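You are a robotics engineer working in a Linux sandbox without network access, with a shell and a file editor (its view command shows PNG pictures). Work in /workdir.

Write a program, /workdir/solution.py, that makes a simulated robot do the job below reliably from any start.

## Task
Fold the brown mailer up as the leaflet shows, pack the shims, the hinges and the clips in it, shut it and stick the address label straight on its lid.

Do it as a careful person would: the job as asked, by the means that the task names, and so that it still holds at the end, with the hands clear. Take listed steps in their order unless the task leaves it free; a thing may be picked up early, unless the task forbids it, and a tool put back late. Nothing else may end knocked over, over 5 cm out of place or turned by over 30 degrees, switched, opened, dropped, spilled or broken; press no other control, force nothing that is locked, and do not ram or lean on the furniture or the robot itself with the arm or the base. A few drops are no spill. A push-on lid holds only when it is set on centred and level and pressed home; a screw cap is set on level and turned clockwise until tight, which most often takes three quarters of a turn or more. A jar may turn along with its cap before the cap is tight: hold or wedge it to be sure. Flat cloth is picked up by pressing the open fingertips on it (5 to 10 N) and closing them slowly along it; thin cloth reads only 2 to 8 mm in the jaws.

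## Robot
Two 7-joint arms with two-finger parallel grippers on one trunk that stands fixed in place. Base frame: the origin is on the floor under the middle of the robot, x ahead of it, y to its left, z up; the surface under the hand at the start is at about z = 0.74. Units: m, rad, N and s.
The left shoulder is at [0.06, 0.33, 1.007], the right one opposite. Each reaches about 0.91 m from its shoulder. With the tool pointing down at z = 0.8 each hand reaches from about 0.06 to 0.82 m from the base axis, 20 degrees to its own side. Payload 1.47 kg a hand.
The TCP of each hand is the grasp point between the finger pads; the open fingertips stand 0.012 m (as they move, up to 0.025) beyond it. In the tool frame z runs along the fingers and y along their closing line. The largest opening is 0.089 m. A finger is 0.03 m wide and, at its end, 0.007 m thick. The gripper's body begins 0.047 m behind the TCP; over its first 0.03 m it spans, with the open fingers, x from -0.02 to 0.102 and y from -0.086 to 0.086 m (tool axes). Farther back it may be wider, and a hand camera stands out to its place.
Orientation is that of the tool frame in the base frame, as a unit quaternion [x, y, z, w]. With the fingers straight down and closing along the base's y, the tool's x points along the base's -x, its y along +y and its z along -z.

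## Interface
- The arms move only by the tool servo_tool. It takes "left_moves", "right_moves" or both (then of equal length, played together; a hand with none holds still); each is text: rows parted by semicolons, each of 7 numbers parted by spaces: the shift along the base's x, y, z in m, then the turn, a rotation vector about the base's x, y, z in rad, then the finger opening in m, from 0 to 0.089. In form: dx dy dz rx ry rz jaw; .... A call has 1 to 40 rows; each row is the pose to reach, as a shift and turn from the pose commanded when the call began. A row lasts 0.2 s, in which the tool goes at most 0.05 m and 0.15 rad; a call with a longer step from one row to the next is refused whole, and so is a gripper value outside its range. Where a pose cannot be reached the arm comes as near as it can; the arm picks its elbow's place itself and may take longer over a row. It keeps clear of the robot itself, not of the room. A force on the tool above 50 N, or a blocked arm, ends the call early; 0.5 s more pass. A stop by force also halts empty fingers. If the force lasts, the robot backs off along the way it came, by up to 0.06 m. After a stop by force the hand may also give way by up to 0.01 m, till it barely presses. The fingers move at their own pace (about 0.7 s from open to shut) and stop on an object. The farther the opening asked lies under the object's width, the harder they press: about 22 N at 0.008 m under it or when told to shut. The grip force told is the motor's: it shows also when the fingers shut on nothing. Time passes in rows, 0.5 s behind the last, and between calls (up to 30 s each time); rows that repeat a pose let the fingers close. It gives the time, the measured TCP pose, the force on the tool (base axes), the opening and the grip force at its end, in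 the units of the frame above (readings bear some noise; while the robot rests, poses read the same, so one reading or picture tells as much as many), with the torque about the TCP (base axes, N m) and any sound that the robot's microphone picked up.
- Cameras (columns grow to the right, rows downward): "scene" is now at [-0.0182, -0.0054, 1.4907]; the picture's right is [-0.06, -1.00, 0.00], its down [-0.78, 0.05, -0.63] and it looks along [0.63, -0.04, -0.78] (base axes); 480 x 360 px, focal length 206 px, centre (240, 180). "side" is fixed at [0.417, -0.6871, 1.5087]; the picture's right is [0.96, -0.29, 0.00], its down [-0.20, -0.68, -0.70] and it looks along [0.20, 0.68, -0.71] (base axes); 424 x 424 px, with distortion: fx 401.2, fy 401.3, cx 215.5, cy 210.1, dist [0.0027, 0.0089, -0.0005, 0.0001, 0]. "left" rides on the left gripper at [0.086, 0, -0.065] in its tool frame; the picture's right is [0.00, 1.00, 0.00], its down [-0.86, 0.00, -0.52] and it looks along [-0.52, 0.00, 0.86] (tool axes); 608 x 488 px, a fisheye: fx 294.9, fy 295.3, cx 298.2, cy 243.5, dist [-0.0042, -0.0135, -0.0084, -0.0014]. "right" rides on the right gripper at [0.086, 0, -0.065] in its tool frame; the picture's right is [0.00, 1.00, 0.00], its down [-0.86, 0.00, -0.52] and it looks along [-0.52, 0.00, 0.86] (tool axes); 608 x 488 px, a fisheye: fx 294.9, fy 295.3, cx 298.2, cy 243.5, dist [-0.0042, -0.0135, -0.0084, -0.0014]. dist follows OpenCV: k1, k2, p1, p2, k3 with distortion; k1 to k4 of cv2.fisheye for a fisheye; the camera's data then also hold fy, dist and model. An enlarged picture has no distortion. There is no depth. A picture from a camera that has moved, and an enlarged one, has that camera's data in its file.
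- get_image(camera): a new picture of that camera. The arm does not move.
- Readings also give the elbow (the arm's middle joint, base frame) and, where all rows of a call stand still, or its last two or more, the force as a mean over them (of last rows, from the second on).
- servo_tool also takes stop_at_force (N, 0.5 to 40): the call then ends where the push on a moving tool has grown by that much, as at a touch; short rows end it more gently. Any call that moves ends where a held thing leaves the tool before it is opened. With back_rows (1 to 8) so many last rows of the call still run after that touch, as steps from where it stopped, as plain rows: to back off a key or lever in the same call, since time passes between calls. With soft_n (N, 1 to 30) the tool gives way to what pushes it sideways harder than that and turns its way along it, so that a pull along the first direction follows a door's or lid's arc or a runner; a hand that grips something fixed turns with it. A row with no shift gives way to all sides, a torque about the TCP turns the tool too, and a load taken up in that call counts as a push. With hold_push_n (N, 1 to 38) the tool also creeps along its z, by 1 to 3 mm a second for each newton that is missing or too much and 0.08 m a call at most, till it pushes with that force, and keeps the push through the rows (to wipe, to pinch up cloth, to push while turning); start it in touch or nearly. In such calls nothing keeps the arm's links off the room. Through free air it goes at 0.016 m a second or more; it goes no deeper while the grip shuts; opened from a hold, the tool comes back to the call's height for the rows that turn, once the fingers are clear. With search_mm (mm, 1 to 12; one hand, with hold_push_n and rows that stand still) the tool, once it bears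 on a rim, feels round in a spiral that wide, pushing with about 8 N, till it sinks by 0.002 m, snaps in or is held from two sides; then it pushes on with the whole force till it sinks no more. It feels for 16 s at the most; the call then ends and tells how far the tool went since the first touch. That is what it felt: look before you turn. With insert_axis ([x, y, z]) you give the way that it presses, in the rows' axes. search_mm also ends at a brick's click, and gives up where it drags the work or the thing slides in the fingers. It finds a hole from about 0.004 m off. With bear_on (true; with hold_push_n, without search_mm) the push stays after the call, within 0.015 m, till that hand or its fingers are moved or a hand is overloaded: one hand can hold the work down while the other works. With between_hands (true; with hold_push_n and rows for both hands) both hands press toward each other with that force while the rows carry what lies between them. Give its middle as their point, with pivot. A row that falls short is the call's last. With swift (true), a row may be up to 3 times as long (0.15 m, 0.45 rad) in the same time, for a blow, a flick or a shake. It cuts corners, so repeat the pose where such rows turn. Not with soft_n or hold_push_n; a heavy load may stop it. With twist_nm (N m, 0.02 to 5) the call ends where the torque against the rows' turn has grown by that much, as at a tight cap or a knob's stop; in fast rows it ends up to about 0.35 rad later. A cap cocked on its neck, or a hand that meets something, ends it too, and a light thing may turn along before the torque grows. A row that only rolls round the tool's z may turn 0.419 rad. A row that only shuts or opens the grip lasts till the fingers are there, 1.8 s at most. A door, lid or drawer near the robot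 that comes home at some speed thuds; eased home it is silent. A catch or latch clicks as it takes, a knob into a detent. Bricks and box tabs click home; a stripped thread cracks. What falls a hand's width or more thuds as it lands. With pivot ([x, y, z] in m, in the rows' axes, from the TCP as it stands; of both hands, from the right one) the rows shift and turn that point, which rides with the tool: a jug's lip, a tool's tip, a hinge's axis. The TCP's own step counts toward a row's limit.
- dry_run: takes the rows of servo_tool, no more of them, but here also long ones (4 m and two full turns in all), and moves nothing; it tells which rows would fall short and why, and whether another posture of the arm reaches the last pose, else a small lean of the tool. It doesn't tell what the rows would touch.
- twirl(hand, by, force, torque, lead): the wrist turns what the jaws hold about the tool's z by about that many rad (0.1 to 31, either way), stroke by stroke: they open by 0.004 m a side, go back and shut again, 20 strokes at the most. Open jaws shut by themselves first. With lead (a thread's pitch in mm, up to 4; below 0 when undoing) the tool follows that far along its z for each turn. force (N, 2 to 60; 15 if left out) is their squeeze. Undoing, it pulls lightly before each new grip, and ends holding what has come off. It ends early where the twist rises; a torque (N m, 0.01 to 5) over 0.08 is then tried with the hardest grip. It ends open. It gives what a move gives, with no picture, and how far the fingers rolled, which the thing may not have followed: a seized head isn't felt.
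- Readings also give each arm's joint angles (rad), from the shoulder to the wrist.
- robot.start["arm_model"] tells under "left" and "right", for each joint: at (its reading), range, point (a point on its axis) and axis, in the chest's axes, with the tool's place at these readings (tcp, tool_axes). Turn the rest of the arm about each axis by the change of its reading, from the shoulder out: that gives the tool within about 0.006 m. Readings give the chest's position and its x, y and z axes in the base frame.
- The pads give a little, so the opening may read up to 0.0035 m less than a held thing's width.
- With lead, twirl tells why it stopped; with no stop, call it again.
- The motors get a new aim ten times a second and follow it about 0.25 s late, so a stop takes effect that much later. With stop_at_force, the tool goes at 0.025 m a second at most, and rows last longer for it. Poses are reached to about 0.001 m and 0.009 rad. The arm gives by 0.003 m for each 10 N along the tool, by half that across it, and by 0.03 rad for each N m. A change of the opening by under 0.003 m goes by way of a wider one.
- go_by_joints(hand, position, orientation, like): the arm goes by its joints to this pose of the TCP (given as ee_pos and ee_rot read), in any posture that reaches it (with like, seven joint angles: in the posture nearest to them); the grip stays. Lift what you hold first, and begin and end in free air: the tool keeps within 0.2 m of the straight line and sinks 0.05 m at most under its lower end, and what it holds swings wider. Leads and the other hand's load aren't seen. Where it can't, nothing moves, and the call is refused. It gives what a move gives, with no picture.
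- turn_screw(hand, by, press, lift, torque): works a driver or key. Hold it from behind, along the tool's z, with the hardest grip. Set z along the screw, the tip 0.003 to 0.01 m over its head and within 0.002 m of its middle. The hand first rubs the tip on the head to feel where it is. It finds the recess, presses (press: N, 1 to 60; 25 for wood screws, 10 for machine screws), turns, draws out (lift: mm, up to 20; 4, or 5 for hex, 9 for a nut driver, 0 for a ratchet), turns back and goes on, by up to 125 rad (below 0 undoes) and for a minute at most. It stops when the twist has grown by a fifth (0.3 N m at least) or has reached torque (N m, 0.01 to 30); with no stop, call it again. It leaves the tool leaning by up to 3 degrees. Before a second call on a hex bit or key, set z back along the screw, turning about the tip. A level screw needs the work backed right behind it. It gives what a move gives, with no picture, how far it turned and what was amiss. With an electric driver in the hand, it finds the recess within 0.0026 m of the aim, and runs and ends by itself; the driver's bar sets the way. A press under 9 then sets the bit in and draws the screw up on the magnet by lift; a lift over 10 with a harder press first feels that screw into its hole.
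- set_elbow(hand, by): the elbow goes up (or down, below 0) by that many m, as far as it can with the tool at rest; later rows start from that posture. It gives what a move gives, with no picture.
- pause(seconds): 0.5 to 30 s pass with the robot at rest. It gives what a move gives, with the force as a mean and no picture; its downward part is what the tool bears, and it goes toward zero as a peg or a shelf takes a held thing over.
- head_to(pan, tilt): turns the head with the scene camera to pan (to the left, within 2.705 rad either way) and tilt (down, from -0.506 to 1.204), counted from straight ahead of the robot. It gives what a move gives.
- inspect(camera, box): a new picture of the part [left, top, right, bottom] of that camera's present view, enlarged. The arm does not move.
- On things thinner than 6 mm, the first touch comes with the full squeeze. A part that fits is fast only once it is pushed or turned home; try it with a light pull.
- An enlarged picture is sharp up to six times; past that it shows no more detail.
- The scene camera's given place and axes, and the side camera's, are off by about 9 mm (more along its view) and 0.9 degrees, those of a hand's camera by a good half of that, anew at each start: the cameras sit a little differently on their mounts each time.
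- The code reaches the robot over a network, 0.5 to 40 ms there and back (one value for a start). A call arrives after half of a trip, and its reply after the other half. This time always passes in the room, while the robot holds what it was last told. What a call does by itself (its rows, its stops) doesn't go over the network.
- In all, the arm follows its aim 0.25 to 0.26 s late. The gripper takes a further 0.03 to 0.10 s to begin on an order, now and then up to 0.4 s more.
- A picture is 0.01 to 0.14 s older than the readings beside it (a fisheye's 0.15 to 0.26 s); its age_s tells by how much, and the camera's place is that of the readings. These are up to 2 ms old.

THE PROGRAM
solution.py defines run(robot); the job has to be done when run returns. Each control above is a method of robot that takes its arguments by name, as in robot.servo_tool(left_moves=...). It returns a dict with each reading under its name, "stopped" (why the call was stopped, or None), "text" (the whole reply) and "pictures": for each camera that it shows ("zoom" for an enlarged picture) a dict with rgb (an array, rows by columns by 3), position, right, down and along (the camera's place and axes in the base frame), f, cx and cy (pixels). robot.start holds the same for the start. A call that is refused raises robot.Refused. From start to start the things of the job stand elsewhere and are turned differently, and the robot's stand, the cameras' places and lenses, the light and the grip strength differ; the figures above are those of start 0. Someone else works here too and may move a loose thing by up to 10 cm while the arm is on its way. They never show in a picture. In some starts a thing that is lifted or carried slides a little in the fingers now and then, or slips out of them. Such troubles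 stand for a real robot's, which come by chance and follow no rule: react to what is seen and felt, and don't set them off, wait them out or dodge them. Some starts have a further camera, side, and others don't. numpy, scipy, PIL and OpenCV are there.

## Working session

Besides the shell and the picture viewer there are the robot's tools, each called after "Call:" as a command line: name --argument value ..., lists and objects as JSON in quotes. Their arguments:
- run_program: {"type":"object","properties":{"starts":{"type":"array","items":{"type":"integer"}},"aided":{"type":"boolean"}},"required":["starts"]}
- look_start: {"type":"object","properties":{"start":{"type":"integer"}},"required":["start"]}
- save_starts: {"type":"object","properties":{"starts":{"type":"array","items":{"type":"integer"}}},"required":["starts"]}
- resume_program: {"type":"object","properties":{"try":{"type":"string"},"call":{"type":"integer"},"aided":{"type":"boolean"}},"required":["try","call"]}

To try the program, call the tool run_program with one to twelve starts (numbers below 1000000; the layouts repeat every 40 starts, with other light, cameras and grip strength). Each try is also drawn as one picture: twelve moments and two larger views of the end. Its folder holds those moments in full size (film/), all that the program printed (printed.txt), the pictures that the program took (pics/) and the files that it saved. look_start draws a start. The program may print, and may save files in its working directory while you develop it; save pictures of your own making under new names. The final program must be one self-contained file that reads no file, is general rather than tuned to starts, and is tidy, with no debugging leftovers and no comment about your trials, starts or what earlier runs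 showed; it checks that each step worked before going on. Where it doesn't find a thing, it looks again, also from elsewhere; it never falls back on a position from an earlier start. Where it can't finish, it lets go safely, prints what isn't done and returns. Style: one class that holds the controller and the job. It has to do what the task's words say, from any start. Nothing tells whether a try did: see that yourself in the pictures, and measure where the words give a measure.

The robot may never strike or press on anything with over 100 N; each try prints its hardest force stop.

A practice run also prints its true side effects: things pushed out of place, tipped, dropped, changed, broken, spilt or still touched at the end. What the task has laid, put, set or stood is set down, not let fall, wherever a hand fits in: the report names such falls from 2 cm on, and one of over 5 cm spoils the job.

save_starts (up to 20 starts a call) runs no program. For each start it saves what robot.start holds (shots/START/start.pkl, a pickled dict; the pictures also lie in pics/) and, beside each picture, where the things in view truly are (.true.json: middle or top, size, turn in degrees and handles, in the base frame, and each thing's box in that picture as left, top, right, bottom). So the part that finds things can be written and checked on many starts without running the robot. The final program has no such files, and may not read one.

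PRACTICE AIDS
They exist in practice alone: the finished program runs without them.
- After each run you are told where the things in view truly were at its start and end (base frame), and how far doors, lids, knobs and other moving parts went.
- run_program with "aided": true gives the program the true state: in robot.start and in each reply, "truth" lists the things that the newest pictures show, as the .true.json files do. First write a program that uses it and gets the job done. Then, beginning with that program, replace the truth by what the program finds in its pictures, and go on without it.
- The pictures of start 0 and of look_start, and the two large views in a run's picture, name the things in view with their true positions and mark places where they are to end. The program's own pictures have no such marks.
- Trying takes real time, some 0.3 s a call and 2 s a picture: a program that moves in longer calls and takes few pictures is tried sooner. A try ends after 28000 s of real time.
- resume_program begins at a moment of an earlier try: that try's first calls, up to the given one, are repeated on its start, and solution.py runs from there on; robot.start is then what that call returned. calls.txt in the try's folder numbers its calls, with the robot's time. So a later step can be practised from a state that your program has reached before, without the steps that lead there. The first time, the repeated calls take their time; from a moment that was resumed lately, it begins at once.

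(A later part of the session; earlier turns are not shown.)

Call:
run_program --starts '[0,16,31,5,22]' --aided true

```text
start 0: the program ran to its end; ended at 583 s after 376 calls; force stops 0; side effects: none; picture: runs/081_start0/film.png
truly, at the start (base frame, m): brown mailer middle [0.518, -0.03, 0.741], turned -86.0 degrees; shims middle [0.638, 0.327, 0.748], turned 102.0 degrees; brown mailer inside top [0.522, -0.029, 0.743], turned -86.0 degrees; hinges middle [0.754, 0.154, 0.748], turned -61.0 degrees; clips middle [0.505, 0.257, 0.748], turned -161.0 degrees; address label middle [0.646, -0.402, 0.815], turned -117.0 degrees; brown mailer left inner wall middle [0.501, 0.182, 0.741], turned to 0.0 degrees (shut 90.0, open 0.0); brown mailer left wall top middle [0.504, 0.144, 0.741], turned to 0.0 degrees (shut 90.0, open 0.0); brown mailer left outer wall middle [0.507, 0.104, 0.741], turned to -0.0 degrees (shut 90.0, open 0.0); brown mailer left front ear middle [0.419, 0.083, 0.741], turned to -0.0 degrees (shut 90.0, open 0.0); brown mailer right front ear middle [0.437, -0.156, 0.741], turned to -0.0 degrees (shut 90.0, open 0.0); brown mailer left back ear middle [0.598, 0.096, 0.741], turned to 0.0 degrees (shut 90.0, open 0.0); brown mailer right outer wall middle [0.528, -0.164, 0.741], turned to -0.0 degrees (shut 90.0, open 0.0); brown mailer right wall top middle [0.531, -0.203, 0.741], turned to 0.0 degrees (shut 90.0, open 0.0); brown mailer front wall middle [0.427, -0.037, 0.741], turned to 0.0 degrees (shut 90.0, open 0.0); brown mailer right inner wall middle [0.534, -0.242, 0.741], turned to 0.0 degrees (shut 90.0, open 0.0)
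truly, at the end (base frame, m): brown mailer middle [0.505, -0.014, 0.741], turned -108.0 degrees; shims middle [0.508, -0.016, 0.751], turned 71.0 degrees; brown mailer inside top [0.509, -0.016, 0.743], turned -108.0 degrees; hinges middle [0.508, -0.018, 0.767], turned -108.0 degrees; clips middle [0.509, -0.017, 0.783], turned 72.0 degrees; address label middle [0.646, -0.402, 0.815], turned -117.0 degrees; brown mailer right wall top middle [0.475, -0.105, 0.814], turned to 85.5 degrees (shut 90.0, open 0.0); brown mailer right lid wing middle [0.473, -0.096, 0.823], turned to 89.0 degrees (shut 90.0, open 0.0); brown mailer right outer wall middle [0.474, -0.108, 0.778], turned to 89.6 degrees (shut 90.0, open 0.0); brown mailer right inner wall middle [0.476, -0.101, 0.779], turned to 93.9 degrees (shut 90.0, open 0.0); brown mailer right front ear middle [0.447, -0.095, 0.776], turned to 89.5 degrees (shut 90.0, open 0.0); brown mailer right back ear middle [0.504, -0.114, 0.776], turned to 89.5 degrees (shut 90.0, open 0.0); brown mailer left lid wing middle [0.528, 0.07, 0.823], turned to 88.6 degrees (shut 90.0, open 0.0); brown mailer left wall top middle [0.535, 0.076, 0.813], turned to 90.9 degrees (shut 90.0, open 0.0); brown mailer tuck flap middle [0.444, 0.006, 0.869], turned to 50.4 degrees (shut 90.0, open 0.0); brown mailer lid middle [0.515, -0.018, 0.845], turned to 53.0 degrees (shut 90.0, open 0.0)
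truly, parts that move: brown mailer left inner wall turns from 90 (shut) to 0 (open) degrees: 0 at the start, -0.1 to 109.9 on the way, 88.5 at the end; brown mailer left wall top turns from 90 (shut) to 0 (open) degrees: 0 at the start, -0.4 to 97.8 on the way, 90.9 at the end; brown mailer left outer wall turns from 90 (shut) to 0 (open) degrees: -0 at the start, -0 to 90.3 on the way, 89.6 at the end; brown mailer left front ear turns from 90 (shut) to 0 (open) degrees: -0 at the start, -15.3 to 169.5 on the way, 89.5 at the end; brown mailer right front ear turns from 90 (shut) to 0 (open) degrees: -0 at the start, -33.8 to 170 on the way, 89.5 at the end; brown mailer left back ear turns from 90 (shut) to 0 (open) degrees: 0 at the start, -22 to 162.6 on the way, 89.5 at the end; brown mailer right outer wall turns from 90 (shut) to 0 (open) degrees: -0 at the start, -0 to 90.3 on the way, 89.6 at the end; brown mailer right wall top turns from 90 (shut) to 0 (open) degrees: 0 at the start, -0.5 to 98.2 on the way, 85.5 at the end
FAIL ['shut', 'label'] the lid does not stay shut

start 16: the program ran to its end; ended at 633 s after 398 calls; force stops 1, the hardest at 50 N; side effects: none; picture: runs/081_start16/film.png
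truly, at the start (base frame, m): brown mailer middle [0.54, -0.094, 0.741], turned 85.0 degrees; shims middle [0.422, 0.166, 0.748], turned 140.0 degrees; brown mailer inside top [0.536, -0.093, 0.743], turned 85.0 degrees; hinges middle [0.727, 0.239, 0.748], turned -55.0 degrees; clips middle [0.635, 0.365, 0.748], turned 61.0 degrees; address label middle [0.445, -0.421, 0.815], turned -89.0 degrees; brown mailer left back ear middle [0.441, -0.206, 0.741], turned to 0.0 degrees (shut 90.0, open 0.0); brown mailer back wall middle [0.449, -0.087, 0.741], turned to -0.0 degrees (shut 90.0, open 0.0); brown mailer right back ear middle [0.46, 0.033, 0.741], turned to 0.0 degrees (shut 90.0, open 0.0); brown mailer right inner wall middle [0.557, 0.118, 0.741], turned to 0.0 degrees (shut 90.0, open 0.0); brown mailer right lid wing middle [0.369, 0.034, 0.741], turned to 0.0 degrees (shut 90.0, open 0.0); brown mailer right wall top middle [0.554, 0.08, 0.741], turned to 0.0 degrees (shut 90.0, open 0.0); brown mailer left lid wing middle [0.351, -0.193, 0.741], turned to 0.0 degrees (shut 90.0, open 0.0); brown mailer lid middle [0.359, -0.079, 0.741], turned to -0.0 degrees (shut 90.0, open 0.0); brown mailer left outer wall middle [0.53, -0.228, 0.741], turned to -0.0 degrees (shut 90.0, open 0.0); brown mailer right outer wall middle [0.551, 0.04, 0.741], turned to -0.0 degrees (shut 90.0, open 0.0)
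truly, at the end (base frame, m): brown mailer middle [0.475, 0.001, 0.741], turned -97.0 degrees; shims middle [0.48, 0.003, 0.751], turned -96.0 degrees; brown mailer inside top [0.479, 0.001, 0.743], turned -97.0 degrees; hinges middle [0.478, -0.001, 0.767], turned -97.0 degrees; clips middle [0.482, -0.002, 0.783], turned 84.0 degrees; address label middle [0.471, -0.02, 0.813], turned -95.0 degrees; brown mailer lid middle [0.476, 0.001, 0.811], turned to 91.8 degrees (shut 90.0, open 0.0); brown mailer left wall top middle [0.487, 0.096, 0.814], turned to 88.1 degrees (shut 90.0, open 0.0); brown mailer back wall middle [0.53, -0.005, 0.778], turned to 90.6 degrees (shut 90.0, open 0.0); brown mailer left lid wing middle [0.488, 0.088, 0.785], turned to 89.2 degrees (shut 90.0, open 0.0); brown mailer tuck flap middle [0.423, 0.008, 0.776], turned to 87.7 degrees (shut 90.0, open 0.0); brown mailer front wall middle [0.416, 0.008, 0.777], turned to 83.6 degrees (shut 90.0, open 0.0); brown mailer left inner wall middle [0.486, 0.092, 0.778], turned to 91.3 degrees (shut 90.0, open 0.0); brown mailer left outer wall middle [0.487, 0.099, 0.778], turned to 89.6 degrees (shut 90.0, open 0.0); brown mailer left back ear middle [0.517, 0.092, 0.776], turned to 89.5 degrees (shut 90.0, open 0.0); brown mailer left front ear middle [0.452, 0.1, 0.779], turned to 89.5 degrees (shut 90.0, open 0.0)
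truly, parts that move: brown mailer left back ear turns from 90 (shut) to 0 (open) degrees: 0 at the start, -24.3 to 163.8 on the way, 89.5 at the end; brown mailer back wall turns from 90 (shut) to 0 (open) degrees: -0 at the start, -0.1 to 148.6 on the way, 90.6 at the end; brown mailer right back ear turns from 90 (shut) to 0 (open) degrees: 0 at the start, -24.4 to 162.7 on the way, 89.5 at the end; brown mailer right inner wall turns from 90 (shut) to 0 (open) degrees: 0 at the start, -0.2 to 110 on the way, 94.8 at the end; brown mailer right lid wing turns from 90 (shut) to 0 (open) degrees: 0 at the start, 0 to 172 on the way, 89.2 at the end; brown mailer right wall top turns from 90 (shut) to 0 (open) degrees: 0 at the start, -0.5 to 87.1 on the way, 84.6 at the end; brown mailer left lid wing turns from 90 (shut) to 0 (open) degrees: 0 at the start, -3.5 to 172 on the way, 89.2 at the end; brown mailer lid turns from 90 (shut) to 0 (open) degrees: -0 at the start, -75.7 to 91.8 on the way, 91.8 at the end
FAIL ['label'] the arm does not get where it should

start 31: the program ran to its end; ended at 636 s after 396 calls; force stops 0; side effects: none; picture: runs/081_start31/film.png
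truly, at the start (base frame, m): brown mailer middle [0.504, 0.055, 0.741], turned -89.0 degrees; shims middle [0.717, 0.381, 0.748], turned 3.0 degrees; brown mailer inside top [0.508, 0.055, 0.743], turned -89.0 degrees; hinges middle [0.722, 0.263, 0.748], turned -23.0 degrees; clips middle [0.521, 0.446, 0.748], turned -92.0 degrees; address label middle [0.675, -0.265, 0.815], turned -98.0 degrees; brown mailer right front ear middle [0.415, -0.066, 0.741], turned to -0.0 degrees (shut 90.0, open 0.0); brown mailer right outer wall middle [0.506, -0.079, 0.741], turned to -0.0 degrees (shut 90.0, open 0.0); brown mailer right wall top middle [0.506, -0.119, 0.741], turned to 0.0 degrees (shut 90.0, open 0.0); brown mailer right inner wall middle [0.507, -0.157, 0.741], turned to 0.0 degrees (shut 90.0, open 0.0); brown mailer right back ear middle [0.596, -0.063, 0.741], turned to 0.0 degrees (shut 90.0, open 0.0); brown mailer front wall middle [0.413, 0.054, 0.741], turned to -0.0 degrees (shut 90.0, open 0.0); brown mailer left front ear middle [0.412, 0.174, 0.741], turned to -0.0 degrees (shut 90.0, open 0.0); brown mailer back wall middle [0.596, 0.056, 0.741], turned to -0.0 degrees (shut 90.0, open 0.0); brown mailer left inner wall middle [0.501, 0.268, 0.741], turned to 0.0 degrees (shut 90.0, open 0.0); brown mailer left wall top middle [0.502, 0.229, 0.741], turned to 0.0 degrees (shut 90.0, open 0.0)
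truly, at the end (base frame, m): brown mailer middle [0.528, 0.107, 0.741], turned -63.0 degrees; shims middle [0.533, 0.108, 0.751], turned -63.0 degrees; brown mailer inside top [0.531, 0.109, 0.743], turned -63.0 degrees; hinges middle [0.533, 0.108, 0.767], turned -64.0 degrees; clips middle [0.533, 0.108, 0.783], turned -63.0 degrees; address label middle [0.675, -0.265, 0.815], turned -98.0 degrees; brown mailer left wall top middle [0.485, 0.192, 0.814], turned to 88.4 degrees (shut 90.0, open 0.0); brown mailer left lid wing middle [0.484, 0.183, 0.823], turned to 88.8 degrees (shut 90.0, open 0.0); brown mailer left outer wall middle [0.484, 0.195, 0.778], turned to 89.6 degrees (shut 90.0, open 0.0); brown mailer left inner wall middle [0.487, 0.189, 0.778], turned to 91.0 degrees (shut 90.0, open 0.0); brown mailer left front ear middle [0.458, 0.179, 0.776], turned to 89.5 degrees (shut 90.0, open 0.0); brown mailer left back ear middle [0.512, 0.206, 0.776], turned to 89.5 degrees (shut 90.0, open 0.0); brown mailer right lid wing middle [0.563, 0.027, 0.823], turned to 88.6 degrees (shut 90.0, open 0.0); brown mailer right wall top middle [0.571, 0.022, 0.814], turned to 84.1 degrees (shut 90.0, open 0.0); brown mailer tuck flap middle [0.47, 0.078, 0.868], turned to 50.5 degrees (shut 90.0, open 0.0); brown mailer right front ear middle [0.544, 0.009, 0.776], turned to 89.5 degrees (shut 90.0, open 0.0)
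truly, parts that move: brown mailer right front ear turns from 90 (shut) to 0 (open) degrees: -0 at the start, -27.9 to 170.5 on the way, 89.5 at the end; brown mailer right outer wall turns from 90 (shut) to 0 (open) degrees: -0 at the start, -0.3 to 90.3 on the way, 89.7 at the end; brown mailer right wall top turns from 90 (shut) to 0 (open) degrees: 0 at the start, -0.4 to 98.3 on the way, 84.1 at the end; brown mailer right inner wall turns from 90 (shut) to 0 (open) degrees: 0 at the start, -0.5 to 109.5 on the way, 95.3 at the end; brown mailer right back ear turns from 90 (shut) to 0 (open) degrees: 0 at the start, -15.6 to 160.5 on the way, 89.5 at the end; brown mailer front wall turns from 90 (shut) to 0 (open) degrees: -0 at the start, -0.1 to 149.9 on the way, 91.1 at the end; brown mailer left front ear turns from 90 (shut) to 0 (open) degrees: -0 at the start, -11.7 to 166.7 on the way, 89.5 at the end; brown mailer back wall turns from 90 (shut) to 0 (open) degrees: -0 at the start, -0 to 145.9 on the way, 91.1 at the end
FAIL ['shut', 'label'] the lid does not stay shut

start 5: the program ran to its end; ended at 560 s after 356 calls; force stops 0; side effects: none; picture: runs/081_start5/film.png
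truly, at the start (base frame, m): brown mailer middle [0.462, -0.04, 0.741], turned -90.0 degrees; shims middle [0.462, 0.384, 0.748], turned 4.0 degrees; brown mailer inside top [0.466, -0.04, 0.743], turned -90.0 degrees; hinges middle [0.659, 0.213, 0.748], turned -133.0 degrees; clips middle [0.629, 0.334, 0.748], turned -154.0 degrees; address label middle [0.569, -0.427, 0.815], turned -93.0 degrees; brown mailer left inner wall middle [0.461, 0.173, 0.741], turned to 0.0 degrees (shut 90.0, open 0.0); brown mailer left wall top middle [0.461, 0.134, 0.741], turned to 0.0 degrees (shut 90.0, open 0.0); brown mailer left outer wall middle [0.461, 0.095, 0.741], turned to -0.0 degrees (shut 90.0, open 0.0); brown mailer right front ear middle [0.373, -0.16, 0.741], turned to -0.0 degrees (shut 90.0, open 0.0); brown mailer left front ear middle [0.371, 0.079, 0.741], turned to -0.0 degrees (shut 90.0, open 0.0); brown mailer front wall middle [0.371, -0.04, 0.741], turned to 0.0 degrees (shut 90.0, open 0.0); brown mailer left back ear middle [0.552, 0.08, 0.741], turned to 0.0 degrees (shut 90.0, open 0.0); brown mailer right outer wall middle [0.463, -0.174, 0.741], turned to -0.0 degrees (shut 90.0, open 0.0); brown mailer right wall top middle [0.463, -0.214, 0.741], turned to 0.0 degrees (shut 90.0, open 0.0); brown mailer right inner wall middle [0.463, -0.253, 0.741], turned to 0.0 degrees (shut 90.0, open 0.0)
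truly, at the end (base frame, m): brown mailer middle [0.507, -0.014, 0.741], turned -108.0 degrees; shims middle [0.512, -0.014, 0.751], turned -108.0 degrees; brown mailer inside top [0.511, -0.015, 0.743], turned -108.0 degrees; hinges middle [0.511, -0.014, 0.767], turned 72.0 degrees; clips middle [0.512, -0.014, 0.783], turned 72.0 degrees; address label middle [0.569, -0.427, 0.815], turned -93.0 degrees; brown mailer right wall top middle [0.477, -0.104, 0.814], turned to 86.9 degrees (shut 90.0, open 0.0); brown mailer right lid wing middle [0.475, -0.095, 0.823], turned to 88.6 degrees (shut 90.0, open 0.0); brown mailer right outer wall middle [0.476, -0.107, 0.778], turned to 89.6 degrees (shut 90.0, open 0.0); brown mailer right inner wall middle [0.478, -0.1, 0.778], turned to 92.5 degrees (shut 90.0, open 0.0); brown mailer right front ear middle [0.449, -0.095, 0.776], turned to 89.5 degrees (shut 90.0, open 0.0); brown mailer right back ear middle [0.506, -0.113, 0.776], turned to 89.5 degrees (shut 90.0, open 0.0); brown mailer left lid wing middle [0.53, 0.071, 0.823], turned to 88.6 degrees (shut 90.0, open 0.0); brown mailer left wall top middle [0.537, 0.077, 0.813], turned to 92.2 degrees (shut 90.0, open 0.0); brown mailer tuck flap middle [0.445, 0.007, 0.868], turned to 50.0 degrees (shut 90.0, open 0.0); brown mailer lid middle [0.517, -0.017, 0.845], turned to 53.2 degrees (shut 90.0, open 0.0)
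truly, parts that move: brown mailer left inner wall turns from 90 (shut) to 0 (open) degrees: 0 at the start, -0.3 to 108.2 on the way, 87.2 at the end; brown mailer left wall top turns from 90 (shut) to 0 (open) degrees: 0 at the start, -0.4 to 99.2 on the way, 92.2 at the end; brown mailer left outer wall turns from 90 (shut) to 0 (open) degrees: -0 at the start, -0 to 90.3 on the way, 89.6 at the end; brown mailer right front ear turns from 90 (shut) to 0 (open) degrees: -0 at the start, -37.2 to 169.8 on the way, 89.5 at the end; brown mailer left front ear turns from 90 (shut) to 0 (open) degrees: -0 at the start, -17.6 to 167.9 on the way, 89.5 at the end; brown mailer front wall turns from 90 (shut) to 0 (open) degrees: 0 at the start, 0 to 152.7 on the way, 91.1 at the end; brown mailer left back ear turns from 90 (shut) to 0 (open) degrees: 0 at the start, -14.8 to 163.5 on the way, 89.5 at the end; brown mailer right outer wall turns from 90 (shut) to 0 (open) degrees: -0 at the start, -0.4 to 90.3 on the way, 89.6 at the end
FAIL ['shut', 'label'] the lid does not stay shut

start 22: the program ran to its end; ended at 627 s after 393 calls; force stops 1, the hardest at 50 N; side effects: none; picture: runs/081_start22/film.png
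truly, at the start (base frame, m): brown mailer middle [0.667, -0.091, 0.741], turned 94.0 degrees; shims middle [0.551, 0.437, 0.748], turned 92.0 degrees; brown mailer inside top [0.663, -0.091, 0.743], turned 94.0 degrees; hinges middle [0.56, 0.284, 0.748], turned 164.0 degrees; clips middle [0.492, 0.157, 0.748], turned 42.0 degrees; address label middle [0.481, -0.375, 0.815], turned -110.0 degrees; brown mailer left lid wing middle [0.494, -0.216, 0.741], turned to 0.0 degrees (shut 90.0, open 0.0); brown mailer tuck flap middle [0.4, -0.108, 0.741], turned to -0.0 degrees (shut 90.0, open 0.0); brown mailer lid middle [0.486, -0.103, 0.741], turned to -0.0 degrees (shut 90.0, open 0.0); brown mailer left back ear middle [0.585, -0.216, 0.741], turned to 0.0 degrees (shut 90.0, open 0.0); label feeder middle [0.526, -0.391, 0.777], turned -110.0 degrees; brown mailer back wall middle [0.575, -0.097, 0.741], turned to -0.0 degrees (shut 90.0, open 0.0); brown mailer right lid wing middle [0.479, 0.011, 0.741], turned to 0.0 degrees (shut 90.0, open 0.0); brown mailer left outer wall middle [0.676, -0.225, 0.741], turned to -0.0 degrees (shut 90.0, open 0.0); brown mailer right back ear middle [0.569, 0.023, 0.741], turned to 0.0 degrees (shut 90.0, open 0.0); brown mailer left wall top middle [0.678, -0.264, 0.741], turned to 0.0 degrees (shut 90.0, open 0.0)
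truly, at the end (base frame, m): brown mailer middle [0.494, 0.027, 0.741], turned -81.0 degrees; shims middle [0.498, 0.026, 0.751], turned 99.0 degrees; brown mailer inside top [0.498, 0.028, 0.743], turned -81.0 degrees; hinges middle [0.499, 0.026, 0.767], turned 99.0 degrees; clips middle [0.5, 0.024, 0.783], turned -81.0 degrees; address label middle [0.5, 0.004, 0.813], turned -79.0 degrees; brown mailer left wall top middle [0.479, 0.121, 0.814], turned to 84.7 degrees (shut 90.0, open 0.0); brown mailer left outer wall middle [0.478, 0.124, 0.778], turned to 89.6 degrees (shut 90.0, open 0.0); brown mailer left lid wing middle [0.483, 0.114, 0.785], turned to 89.2 degrees (shut 90.0, open 0.0); brown mailer left inner wall middle [0.479, 0.117, 0.779], turned to 94.7 degrees (shut 90.0, open 0.0); brown mailer left front ear middle [0.444, 0.115, 0.779], turned to 89.7 degrees (shut 90.0, open 0.0); brown mailer left back ear middle [0.509, 0.126, 0.776], turned to 89.5 degrees (shut 90.0, open 0.0); brown mailer right wall top middle [0.51, -0.067, 0.814], turned to 78.3 degrees (shut 90.0, open 0.0); label feeder middle [0.526, -0.391, 0.777], turned -110.0 degrees; brown mailer right front ear middle [0.475, -0.073, 0.779], turned to 89.5 degrees (shut 90.0, open 0.0); brown mailer right outer wall middle [0.51, -0.07, 0.778], turned to 89.7 degrees (shut 90.0, open 0.0)
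truly, parts that move: brown mailer left lid wing turns from 90 (shut) to 0 (open) degrees: 0 at the start, -3.9 to 172 on the way, 89.2 at the end; brown mailer tuck flap turns from 90 (shut) to 0 (open) degrees: -0 at the start, -0.1 to 118.9 on the way, 86.8 at the end; brown mailer lid turns from 90 (shut) to 0 (open) degrees: -0 at the start, -75.7 to 92.6 on the way, 92.6 at the end; brown mailer left back ear turns from 90 (shut) to 0 (open) degrees: 0 at the start, -23.6 to 164.7 on the way, 89.5 at the end; brown mailer back wall turns from 90 (shut) to 0 (open) degrees: -0 at the start, -0 to 148.4 on the way, 89.9 at the end; brown mailer right lid wing turns from 90 (shut) to 0 (open) degrees: 0 at the start, 0 to 172 on the way, 89.2 at the end; brown mailer left outer wall turns from 90 (shut) to 0 (open) degrees: -0 at the start, -0 to 90.3 on the way, 89.6 at the end; brown mailer right back ear turns from 90 (shut) to 0 (open) degrees: 0 at the start, -23.6 to 165.2 on the way, 89.5 at the end
```

```bash
cd /workdir; for s in 0 5 31 16 22; do echo == $s; sed -n '/## close/,$p' runs/081_start$s/log.txt | cut -c1-170 | sed -e 's/ [LR]liwi=8[89]//g' -e 's/ [LR]\(in\|to\)=[0-9]*//g' | head -15; done
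```

```text
== 0
## close call 318
   see tray 0.97 [494, 0, -90] err 0.6 -0.6 0.3
behind t486 r 31.5 159.1 121.4 0 -14 -0 F[1,1,0] J[0.7,1.2,0.0] b(-1,0 y-0 t0) tuF=58 li=-37
15 t490 r 30.8 36.4 152.5 -0 -15 0 F[0,1,0] J[0.6,1.0,0.1] b(-1,-1 y-0 t0) li=16 tuF=58
wings in t491 r 30.1 5.9 145.6 -0 -15 -0 F[0,1,0] J[0.5,0.9,0.2] b(-1,-1 y-0 t0) li=34 tuF=58
creased t494 r 29.9 -18.3 129.4 0 -15 -0 F[0,0,2] J[0.5,0.8,0.2] b(-1,-5 y-2 t0) li=50 tuF=58
back t495 r 30.8 26.4 120.6 0 -15 -0 F[0,1,0] J[0.6,0.9,0.1] b(-1,-5 y-2 t0) li=26 tuF=58
bent t499 l 9.5 -36.7 104.8 -91 -15 55 F[1,-3,0] J[-2.2,0.5,1.3] b(-1,-6 y-2 t0) li=28 tuF=118
tuck in t500 l 9.8 -45.7 87.1 -91 -15 55 F[0,-3,-3] J[-2.2,0.6,1.4] b(-1,-6 y-2 t0) tuF=116 li=40
off t502 r 29.6 14.9 99.5 0 -15 -0 F[0,2,4] J[0.6,0.8,0.0] b(-1,-6 y-2 t0) li=52 tuF=62
down t504 r 29.6 -22.4 83.6 0 -15 -0 F[-1,2,3] J[0.6,0.7,0.1] b(-1,-31 y-9 t0) li=77 tuF=62
pressed t505 r 29.6 -23.5 76.9 0 -15 -1 F[4,-5,19] J[0.7,0.7,0.0] b(-1,-31 y-9 t0) li=86 tuF=52
shut t507  b(-1,-31 y-9 t0) tuF=52 li=47
ajar 0.73 t512  b(-1,-31 y-9 t0) li=47 tuF=52
   see tray 0.92 [464, 0, -99] err -0.6 -0.2 -0.4
== 5
## close call 298
   see tray 0.99 [491, 1, -90] err 1.5 0.4 -0.0
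behind t470 r 29.8 160.9 121.7 -0 -15 -0 F[0,0,0] J[0.7,1.2,0.1] b(0,-0 y0 t0) tuF=58 li=-37
15 t474 r 30.1 36.2 152.3 -0 -15 0 F[-1,1,-1] J[0.6,1.0,0.1] b(0,-0 y0 t0) li=17 tuF=58
wings in t475 r 30.3 4.6 146.1 -0 -15 -0 F[1,1,1] J[0.5,0.9,0.2] b(0,-0 y0 t0) li=35 tuF=58
creased t478 r 30.0 -18.4 128.1 -0 -15 -0 F[0,1,2] J[0.5,0.8,0.2] b(0,-3 y-1 t0) li=52 tuF=58
back t479 r 30.2 26.7 119.8 -0 -15 -0 F[1,1,2] J[0.6,0.9,0.1] b(0,-3 y-1 t0) li=27 tuF=58
bent t482 l 9.3 -38.2 105.0 -90 -15 55 F[0,-4,-2] J[-2.2,0.5,1.3] b(0,-4 y-2 t0) li=29 tuF=116
tuck in t484 l 9.8 -45.7 86.7 -90 -15 54 F[-1,-4,-3] J[-2.2,0.6,1.4] b(0,-4 y-2 t0) tuF=115 li=41
off t485 r 29.7 15.4 97.6 -0 -15 0 F[1,1,5] J[0.6,0.8,0.0] b(0,-4 y-2 t0) li=55 tuF=60
down t487 r 30.0 -22.5 82.5 -0 -15 0 F[0,2,4] J[0.6,0.7,0.1] b(-1,-30 y-10 t0) li=79 tuF=60
pressed t488 r 29.8 -23.0 76.4 -0 -16 -0 F[5,-7,23] J[0.7,0.7,0.1] b(-1,-30 y-10 t0) li=86 tuF=50
shut t490  b(-1,-30 y-10 t0) tuF=50 li=47
ajar 0.73 t494  b(-1,-30 y-10 t0) li=47 tuF=50
   see tray 0.94 [462, 2, -100] err 1.4 0.0 -0.1
== 31
## close call 338
   see tray 0.99 [521, 91, -82] err 1.3 -0.5 -0.0
behind t541 l 30.7 159.7 123.3 0 -15 0 F[-1,0,0] J[-0.4,1.1,0.6] b(-1,-0 y0 t0) tuF=60 li=-38
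15 t545 l 30.8 36.2 151.0 0 -15 0 F[-1,1,-1] J[-0.3,0.9,0.6] b(-1,-1 y0 t0) li=17 tuF=59
wings in t546 l 30.3 5.1 145.9 0 -15 0 F[0,1,0] J[-0.2,0.8,0.6] b(-1,-1 y0 t0) li=35 tuF=59
creased t549 l 29.9 -17.6 129.0 0 -15 0 F[-1,1,1] J[-0.2,0.7,0.6] b(-1,-3 y1 t0) li=51 tuF=59
back t551 l 29.3 25.9 120.4 0 -15 0 F[1,2,1] J[-0.3,0.8,0.7] b(-1,-4 y2 t0) li=27 tuF=59
bent t555 r 10.7 -38.0 104.8 -90 -15 55 F[0,-3,-1] J[-2.3,0.3,1.5] b(-0,-6 y3 t0) li=28 tuF=118
tuck in t556 r 11.3 -47.2 86.4 -90 -15 55 F[1,-4,-2] J[-2.4,0.4,1.5] b(-0,-6 y3 t0) li=41 tuF=116
off t557 l 28.2 13.0 98.5 0 -15 0 F[0,1,5] J[-0.3,0.7,0.7] b(-0,-6 y3 t0) li=54 tuF=62
down t559 l 28.6 -24.4 82.6 0 -15 0 F[1,3,3] J[-0.3,0.6,0.7] b(-0,-33 y10 t0) li=79 tuF=62
pressed t561 l 28.7 -25.2 76.3 -0 -15 -0 F[6,-8,25] J[-0.3,0.6,0.7] b(-0,-33 y10 t0) li=86 tuF=49
shut t563  b(-0,-33 y10 t0) tuF=50 li=47
ajar 0.73 t567  b(-0,-33 y10 t0) li=47 tuF=50
   see tray 0.91 [490, 86, -72] err 0.6 0.0 -0.5
== 16
## close call 352
   see tray 0.97 [499, 2, -89] err 1.4 0.5 0.0
behind t571 r 30.1 162.5 121.8 0 -15 0 F[-1,-1,0] J[0.7,1.2,0.0] b(1,3 y-1 t0) F=84 tuF=59 li=-37
15 t575 r 29.0 35.7 151.8 0 -15 0 F[1,1,-1] J[0.6,1.0,0.1] b(1,3 y-1 t0) F=84 li=27 tuF=59
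wings in t576 r 28.9 2.2 146.4 0 -15 0 F[1,1,0] J[0.6,0.9,0.1] b(1,3 y-1 t0) F=84 li=42 tuF=59
creased t579 r 29.4 -16.5 127.4 0 -15 0 F[0,0,1] J[0.6,0.8,0.1] b(1,3 y-2 t0) li=55 tuF=59 F=84
back t580 r 29.5 27.1 121.6 0 -15 -0 F[1,1,2] J[0.7,0.9,0.0] b(1,3 y-2 t0) li=33 tuF=59
bent t584 l 10.3 -37.6 104.3 -90 -15 55 F[1,-2,0] J[-2.2,1.0,1.0] b(2,2 y-2 t0) tuF=117 li=43 F=84
tuck in t585 l 9.8 -46.2 88.1 -90 -15 55 F[0,-2,-1] J[-2.2,1.0,1.0] b(2,2 y-2 t0) tuF=111 li=57 F=84
off t586 r 28.1 14.1 100.7 0 -15 0 F[2,2,4] J[0.7,0.9,0.0] b(2,2 y-2 t0) li=58 tuF=101 F=84
down t588 r 27.9 -23.7 84.3 0 -15 0 F[0,3,3] J[0.7,0.8,0.0] b(1,-25 y-8 t0) li=78 tuF=97 F=84
pressed t590 r 27.6 -23.9 73.9 0 -15 0 F[4,-5,14] J[0.7,0.7,0.0] b(1,-25 y-8 t0) li=92 tuF=88 F=84
shut t592  b(1,-25 y-8 t0) li=92 F=84 tuF=88
ajar 0.00 t596  b(1,-25 y-8 t0) li=92 tuF=88 F=84
   see box 0.97 [475, 1, -97] err 1.5 0.6 0.3
== 22
## close call 334
   see tray 0.97 [516, 32, -91] err 1.3 -1.4 0.1
behind t534 l 32.5 161.5 124.2 -0 -15 -0 F[0,0,0] J[-0.5,1.2,0.6] b(-1,4 y1 t0) F=84 tuF=59 li=-37
15 t538 l 31.8 36.1 150.6 -0 -15 0 F[0,0,0] J[-0.4,1.0,0.7] b(-1,4 y1 t0) F=84 li=27 tuF=59
wings in t540 l 30.0 5.3 145.8 -0 -15 0 F[-1,2,1] J[-0.4,0.9,0.7] b(-1,4 y2 t0) F=84 li=42 tuF=59
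creased t543 l 31.5 -16.9 129.0 -0 -15 0 F[-1,2,1] J[-0.4,0.8,0.7] b(-1,3 y2 t0) li=53 tuF=59 F=84
back t544 l 30.3 27.7 120.2 -0 -15 -0 F[-1,1,2] J[-0.5,0.9,0.7] b(-1,3 y2 t0) li=32 tuF=59
bent t547 r 8.7 -35.0 108.5 -90 -15 55 F[-1,-3,0] J[-2.1,0.6,1.2] b(-1,1 y3 t0) tuF=119 li=41 F=84
tuck in t548 r 9.7 -43.0 90.8 -90 -15 55 F[1,-3,0] J[-2.1,0.6,1.3] b(-1,1 y3 t0) tuF=115 li=55 F=84
off t550 l 30.8 16.4 99.7 -0 -15 0 F[0,2,7] J[-0.5,0.8,0.7] b(-1,1 y3 t0) li=56 tuF=101 F=83
down t552 l 31.0 -22.7 83.0 -0 -15 0 F[-2,2,4] J[-0.5,0.7,0.8] b(-1,-25 y10 t0) li=80 tuF=96 F=83
pressed t553 l 31.0 -22.4 73.7 -0 -15 1 F[4,-5,18] J[-0.5,0.7,0.8] b(-1,-25 y10 t0) li=92 tuF=87 F=83
shut t555  b(-1,-25 y10 t0) li=92 F=83 tuF=87
ajar 0.00 t559  b(-1,-25 y10 t0) li=92 tuF=87 F=83
   see box 0.96 [492, 32, -81] err 0.5 -0.9 0.2
```

```bash
cd /workdir && for s in 16 22; do echo == $s; sed -n '/## stick_label/,$p' runs/081_start$s/log.txt | cut -c1-200; done; grep -B3 -A1 'passed its limit' runs/081_start{16,22}/log.txt | cut -c10-160
```

```text
== 16
## stick_label call 374
   see label 0.87 [445, -421, -89] err -0.2 0.4 0.3
pinch side 60 w0.7 t608 r 30.6 -28.9 80.5 30 -65 38 F[0,-1,5] J[-0.1,1.0,-0.3] b(-421,39 y-8 t0) label [0, 0, 80] y-0 t0
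rolled t610 r 28.0 -28.9 85.6 23 -47 33 F[-1,3,3] J[-0.2,0.7,-0.3] b(-421,39 y-8 t0) label [-2, 0, 84] y-0 t1
lifted t612 r 29.0 -29.9 92.3 23 -47 33 F[-1,0,-1] J[-0.2,0.7,-0.3] b(-421,39 y-8 t0) label [-1, -2, 88] y-0 t12
up t613 r 30.4 -28.8 140.1 30 -65 37 F[0,1,0] J[-0.1,1.0,-0.2] b(-421,39 y-8 t0) label [2, -2, 123] y2 t24
   see box 0.99 [475, 1, -97] err 1.5 0.6 0.4
over t616 r 49.8 -26.5 138.0 30 -65 38 F[-1,0,1] J[0.0,-0.9,-0.1] b(1,-1 y-0 t0) label [22, 1, 120] y2 t26
laid t617 r 50.9 -31.6 89.4 30 -57 32 F[0,-1,0] J[0.2,-1.0,-0.1] b(1,-1 y-0 t0) label [21, -3, 84] y2 t10
tack t623 l 9.5 3.6 75.3 -0 -25 -0 F[3,-4,9] J[-0.7,0.7,0.9] b(1,-1 y-0 t0) label [21, -3, 84] y2 t12
out t626 r 75.8 -43.7 94.8 30 -56 32 F[0,0,0] J[0.2,-0.9,-0.1] b(1,-1 y-0 t0) label [22, -3, 74] y2 t3
   ! ['right hand out of reach, approached as far as the arm can: r']  ow 1 (row 1: the arm would meet the robot's body; short by 0.012 m and 0.087 rad)
   ! ['right hand out of reach, approached as far as the arm can: r']  ow 1 (row 1: the arm would meet the robot's body; short by 0.011 m and 0.087 rad)
   ! ['right hand out of reach, approached as far as the arm can: r']  ow 1 (row 1: the arm would meet the robot's body; short by 0.012 m and 0.087 rad)
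   ! ['right hand out of reach, approached as far as the arm can: r']  ow 1 (row 1: the arm would meet the robot's body; short by 0.013 m and 0.087 rad)
   ! ['right hand out of reach, approached as far as the arm can: r']  ow 1 (row 1: the arm would meet the robot's body; short by 0.012 m and 0.087 rad)
   ! ['right hand out of reach, approached as far as the arm can: r']  ow 1 (row 1: the arm would meet the robot's body; short by 0.012 m and 0.087 rad)
   ! ['right hand out of reach, approached as far as the arm can: r']  ow 1 (row 1: the arm would meet the robot's body; short by 0.013 m and 0.087 rad)
['guarded:1259', 'work:1179', 'f:1283', 'stick_label:1057', 'go:1233', 'go:224', 'play:270'] RuntimeError('the arm does not get where it should')
FAIL t632 l 9.3 3.2 99.9 -11 -22 -0 F[0,1,0] J[-0.8,0.8,0.7] b(1,-1 y-0 t0) label [22, -3, 73] y2 t2
FAIL t632 r 130.2 -74.4 159.5 30 -55 32 F[-1,0,0] J[0.5,-0.6,0.0] b(1,-1 y-0 t0) label [22, -3, 73] y2 t2
== 22
## stick_label call 356
   see label 0.64 [481, -375, -110] err -1.3 0.8 -0.0
pinch side 60 w1.1 t574 r 29.9 -30.6 80.0 29 -66 38 F[1,-1,7] J[0.0,0.3,-0.4] b(-386,-128 y29 t0) label [-1, 1, 79] y0 t0
rolled t576 r 27.4 -30.4 84.9 22 -48 33 F[-2,-1,6] J[0.0,0.0,-0.3] b(-386,-128 y29 t0) label [-2, 2, 84] y0 t0
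lifted t578 r 28.9 -30.9 89.6 23 -47 33 F[0,-1,0] J[0.0,0.0,-0.2] b(-386,-128 y29 t0) label [0, 1, 87] y0 t6
up t579 r 30.0 -28.3 140.2 30 -65 38 F[0,0,1] J[0.1,0.3,-0.3] b(-386,-128 y29 t0) label [3, 2, 123] y1 t24
   see box 0.96 [492, 32, -81] err 0.4 -1.0 0.2
over t582 r 51.6 -28.4 138.8 30 -65 37 F[1,-1,-1] J[0.2,-0.3,-0.2] b(-1,-0 y-0 t0) label [26, 2, 120] y3 t27
laid t584 r 51.3 -29.0 88.4 30 -56 32 F[-1,1,-1] J[0.2,-0.4,-0.1] b(-1,-0 y-0 t0) label [21, 2, 84] y2 t9
tack t588 l 7.8 3.5 74.6 -0 -25 0 F[3,-3,14] J[-0.2,0.4,0.7] b(-0,-0 y-0 t0) label [21, 2, 83] y2 t12
out t592 r 75.5 -44.3 94.9 30 -56 32 F[1,-1,-1] J[0.2,-0.3,-0.1] b(-0,-0 y-0 t0) label [24, 2, 75] y2 t7
   see label 0.91 [500, 4, -79] err 0.7 -0.6 0.5
label True [ 5.1 -7.8  2.2] t624  b(4,1 y-0 t0) label [28, 3, 73] y2 t2
DONE label t627  b(4,1 y-0 t0) Lto=85 Lliwi=89 Lin=95 Rto=78
start16/log.txt-   see clips 1.00 [635, 365, 61] err 0.0 1.5 -0.1
start16/log.txt-   see blank 0.63 [502, -107, -1] err 0.3 0.6 0.3
start16/log.txt-notch t134 l 154.5 73.7 0.9 -0 -0 0 F[0,0,-1] J[-0.4,0.6,2.7] b(-0,-1 y-0 t0)
start16/log.txt:   ! [] stopped in row 34 (right hand): the force on the tool passed its limit 
start16/log.txt-   see blank 0.82 [451, -63, -53] err 0.3 0.5 -0.3

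start22/log.txt-   see clips 1.00 [448, 407, 0] err -0.4 -0.3 0.7
start22/log.txt-   see blank 0.63 [534, -80, -1] err -1.0 -1.0 0.2
start22/log.txt-notch t130 l 154.0 72.3 2.1 0 0 0 F[0,0,0] J[-0.3,0.6,2.6] b(1,1 y-0 t0)
start22/log.txt:   ! [] stopped in row 34 (right hand): the force on the tool passed its limit 
start22/log.txt-   see blank 0.80 [482, -36, -59] err -0.4 -0.6 0.4
```

View /workdir/runs/081_start22/film.png

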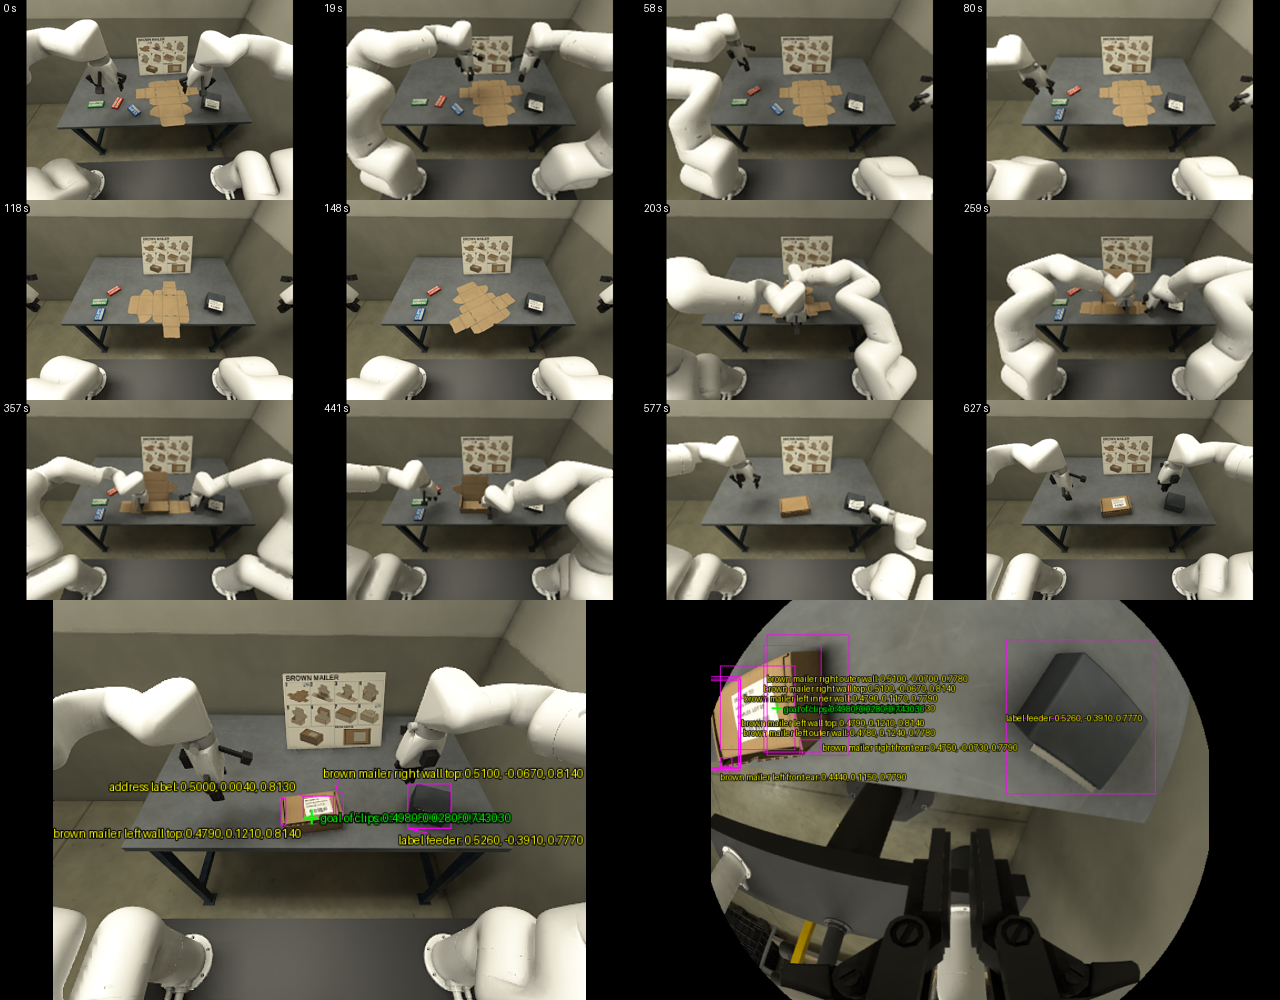

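```bash
cd /workdir && for s in 22 16; do echo == $s; sed -n '/^nearly/,/## close/p' runs/081_start$s/log.txt | grep -v "see \|^##\|touch\|lift\|^up\|behind\|plough\|picked\|eased" | sed -e 's/ [LR]liwi=8[89]//g' -e 's/J\[[^]]*\]//' -e 's/ -180 -\?[0-9]* [67] / /' | cut -c1-130 | awk -v s=$s 's==22 || NR<14'; done; grep -E "^(notch|slid)|see blank" runs/081_start22/log.txt | cut -c1-140
```

```text
== 22
nearly square t368 l 96.9 -3.3 9.5 F[1,2,8]  b(-3,-2 y0 t0) Rin=7 Rto=12 Rou=82 F=81
over t370 r 54.6 -0.7 85.3 F[0,0,2]  b(-3,-3 y0 t0) Rto=66 Rin=14
between t371 r 57.2 -0.2 52.8 F[-1,-1,2]  b(-3,-3 y0 t0) Rto=86 Rin=41
low w37.7 t373 r 65.2 -0.4 11.9 F[-2,0,0]  b(-2,-3 y0 t0) Rin=75 Rto=85
squeezed w9.9 t374 r 94.2 0.5 11.4 F[0,-1,-2]  b(-1,-3 y0 t0) Rin=110 Rto=70
square t376 l 95.0 -3.9 7.7 F[2,-7,21]  b(-1,-3 y0 t1) Rin=110 Rto=70
palm w9.9 c0 t378 r 94.3 0.1 9.6 -180 -0 8 F[-2,2,11]  b(-1,-3 y0 t0) Rin=110 Rto=70
palm w9.9 c0 t379 r 94.4 -0.1 9.0 -180 -0 8 F[-2,4,18]  b(-1,-3 y0 t0) Rin=104 Rto=76
   ! ['heard: click, click']  
palm w9.9 c2 t380 r 94.3 -0.0 8.3 -180 -0 8 F[-2,4,23]  b(-1,-3 y0 t0) Rin=100 Rto=80
palm w9.9 c2 t381 r 94.3 -0.2 8.1 F[-2,4,27]  b(-1,-3 y0 t0) Rin=100 Rto=80
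palm w9.9 c2 t382 r 94.3 -0.2 7.8 F[-2,5,32]  b(-1,-3 y0 t0) Rin=99 Rto=81
rolled t383 r 94.4 -0.5 7.7 F[0,3,6]  b(-1,-3 y0 t0) Rin=99 Rto=81
half t404 l 103.5 9.4 127.2 -150 -12 5 F[0,-1,1]  b(1,1 y1 t0) Rin=99 Rto=82 Lin=6 Lto=20 Lou=79
over t406 l 53.5 -0.6 85.6 F[0,1,1]  b(1,1 y1 t0) Rin=99 Lto=68 Lin=12 Rto=82
between t407 l 55.2 -0.1 53.5 F[0,0,2]  b(0,1 y1 t0) Rin=99 Lin=33 Rto=82
low w36.3 t408 l 62.9 -1.3 11.2 F[-1,-1,1]  b(0,1 y1 t0) Rin=99 Lin=69 Rto=82
squeezed w9.0 t410 l 95.2 0.6 11.8 F[0,-1,-2]  b(0,2 y-0 t1) Rin=99 Lin=110 Lto=71 Rto=82
   ! ['heard: click, click']  
palm w9.0 c2 t412 l 95.3 0.6 8.4 F[-3,-1,11]  b(0,2 y-0 t0) Rin=99 Lin=100 Lto=80 Rto=82
palm w9.0 c2 t414 l 95.3 0.6 8.0 F[-1,0,20]  b(0,2 y-0 t0) Rin=99 Lin=100 Rto=82 Lto=80
palm w9.0 c2 t415 l 95.3 0.5 7.0 F[-1,1,27]  b(0,2 y-0 t0) Rin=99 Lin=95 Rto=82 Lto=85
palm w9.0 c2 t416 l 95.3 0.2 6.8 F[-2,2,29]  b(0,2 y-0 t0) Rin=99 Lin=95 Rto=82 Lto=85
palm w9.0 c2 t417 l 95.1 0.0 6.5 F[-1,2,36]  b(0,2 y-0 t0) Rin=99 Lin=94 Rto=82 Lto=86
rolled t418 l 95.2 -0.2 6.6 F[-1,-1,5]  b(0,2 y-0 t0) Rin=99 Lin=94 Rto=82 Lto=87
squeezed w8.7 t429 r 51.1 47.8 137.5 -90 -72 0 F[0,2,0]  b(0,1 y-0 t0) Lin=94 Rliwi=172 Lto=87 Rto=81 F=84
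wing t433  b(0,2 y1 t0) Lin=94 Lto=87 F=84 Rto=81
holding w9.4 t443 r 93.1 -22.1 56.0 -180 0 25 F[0,-1,-1]  b(-3,-1 y-1 t0) Rto=81 Rin=100 F=84
squeezed w8.4 t451 l 50.2 47.4 136.7 -90 -72 -1 F[-1,0,0]  b(-4,-1 y-1 t0) Lliwi=172 Rto=80 Rin=100 Lto=86
wing t454  b(-3,-1 y-1 t0) Rto=80 Rin=100 F=84
tuck w3.0 t458 l 26.6 54.2 216.5 -90 -0 0 F[0,-1,-1]  b(-3,-1 y-1 t0) Rto=80 Rin=100 F=84
bent t461 l 28.4 146.4 114.5 -90 0 36 F[0,5,2]  b(-3,-4 y0 t0) Rto=80 tuF=119 Rin=100 li=-76 F=84
tuck rest t464  b(-3,-1 y-1 t0) Rto=80 Rin=100 tuF=59 F=84 B=84
DONE fold t472  b(-1,-1 y-0 t0) Rto=79 Lto=86 Rin=100
in box w54.2 t482 l 1.8 1.5 45.4 -90 -0 0 F[1,1,-2]  b(-1,-1 y-0 t0) B=84 F=84 Lto=86 Lin=94 Rto=79 Rin=100
set t484 l 0.6 1.7 26.4 -90 -0 0 F[1,0,-2]  b(-1,-1 y-0 t0) B=84 F=84 Rin=100 Lin=94 Rto=79 Lto=86
packed 0.18 t487 l -0.9 -35.1 123.6 -90 -0 0 F[0,0,0]  b(-1,-1 y-0 t0) F=84 Rto=79 Lto=86 li=-37 B=84 Rin=100 Lin=94
in box w50.0 t501 l 1.7 1.9 44.0 -90 0 -0 F[0,1,-1]  b(-1,-1 y-0 t0) B=84 F=84 Lto=86 Lin=94 Rin=100 Rto=79
set t502 l 1.1 2.2 28.3 -90 0 -0 F[1,-1,-2]  b(-1,-1 y-0 t0) B=84 F=84 Rin=100 Lin=94 Rto=79 Lto=86
packed 0.22 t505 l -0.8 -34.7 119.7 -90 -0 0 F[0,0,0]  b(-1,-1 y-0 t0) F=84 Rto=79 Lto=86 li=-37 B=84 Rin=100 Lin=94
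in box w51.9 t521 l -1.2 4.2 62.2 -90 0 0 F[0,0,0]  b(-1,-1 y-0 t0) B=84 F=84 Rto=79 Lto=86 li=-37 Rin=100 Lin=94
set t522 l -0.7 3.0 44.1 -90 0 -0 F[0,0,0]  b(-1,-1 y-0 t0) B=84 F=84 Rin=100 Rto=79 Lin=94 Lto=86
packed 0.15 t526 l -1.3 -34.6 119.9 -90 0 -0 F[0,0,0]  b(-1,-1 y-0 t0) F=84 Rto=79 Lto=86 li=-37 B=84 Rin=100 Lin=94
DONE pack t527  b(-1,-1 y-0 t0) Lto=86 Lin=94 F=84 Rto=79
== 16
nearly square t403 l 96.6 -0.5 9.9 F[1,3,11]  b(-2,-2 y-0 t0) Rin=6 Rto=14 Rou=81 F=81
over t405 r 55.7 0.9 85.2 F[2,0,1]  b(-2,-3 y-1 t0) Rto=67 Rin=13
between t406 r 57.6 1.4 53.5 F[0,-1,2]  b(-2,-3 y-1 t0) Rto=85 Rin=41
low w36.6 t408 r 64.4 -0.5 10.8 F[-1,0,0]  b(-2,-3 y-0 t0) Rin=76 Rto=84
squeezed w9.4 t409 r 94.3 1.1 11.5 F[-1,0,-1]  b(-1,-3 y-0 t0) Rin=110 Rto=70
square t411 l 95.2 -2.7 7.9 -181 -0 7 F[2,-5,20]  b(0,-3 y-0 t0) Rin=110 Rto=70
palm w9.6 c0 t412 r 94.7 0.8 10.2 -180 -0 8 F[-3,1,12]  b(0,-3 y-0 t0) Rin=109 Rto=71
palm w9.6 c0 t414 r 94.9 0.7 8.8 -180 -0 8 F[-5,1,18]  b(0,-3 y-0 t0) Rin=101 Rto=79
   ! ['heard: click, click']  
palm w9.1 c2 t415 r 94.8 0.7 8.3 -180 -0 8 F[0,1,25]  b(0,-3 y-0 t0) Rin=100 Rto=80
palm w9.1 c2 t416 r 94.9 0.8 7.9 -180 -0 8 F[-2,3,28]  b(0,-3 y-0 t0) Rin=99 Rto=81
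palm w9.1 c2 t417 r 94.8 0.3 7.5 F[-1,4,35]  b(0,-3 y-0 t0) Rin=95 Rto=85
rolled t418 r 95.0 0.2 7.5 F[-1,-1,6]  b(0,-3 y-0 t0) Rin=95 Rto=86
   see blank 0.91 [667, -91, 94] err -7.2 3.6 -0.5
   see blank 0.91 [667, -91, 94] err -1.1 -0.4 -0.2
   see blank 0.91 [667, -91, 94] err -1.1 -0.4 -0.2
   see blank 0.91 [667, -91, 94] err -1.1 -0.4 -0.2
   see blank 0.80 [667, -91, 94] err -0.9 -0.4 -0.3
notch t94 l -154.6 75.9 0.0 180 -0 0 F[0,1,1] J[0.2,0.8,0.4] b(0,-1 y0 t0)
slid t104 r -155.4 -72.2 0.0 180 0 -0 F[2,0,3] J[0.2,0.4,2.0] b(0,-0 y-0 t0)
   see blank 0.87 [534, -80, -1] err -1.1 -0.9 0.2
   see blank 0.63 [534, -80, -1] err -1.0 -1.0 0.2
notch t130 l 154.0 72.3 2.1 0 0 0 F[0,0,0] J[-0.3,0.6,2.6] b(1,1 y-0 t0)
   see blank 0.80 [482, -36, -59] err -0.4 -0.6 0.4
   see blank 0.56 [482, -36, -59] err -0.4 -0.5 0.4
notch t158 l 153.9 72.3 -0.1 0 0 0 F[1,2,2] J[0.0,0.5,1.0] b(-0,1 y1 t0)
slid t161 r 152.7 -73.8 0.0 0 0 -0 F[4,-3,9] J[0.1,0.5,0.4] b(-0,-1 y-1 t0)
   see blank 0.85 [489, 30, -87] err -0.9 -1.1 0.2
```

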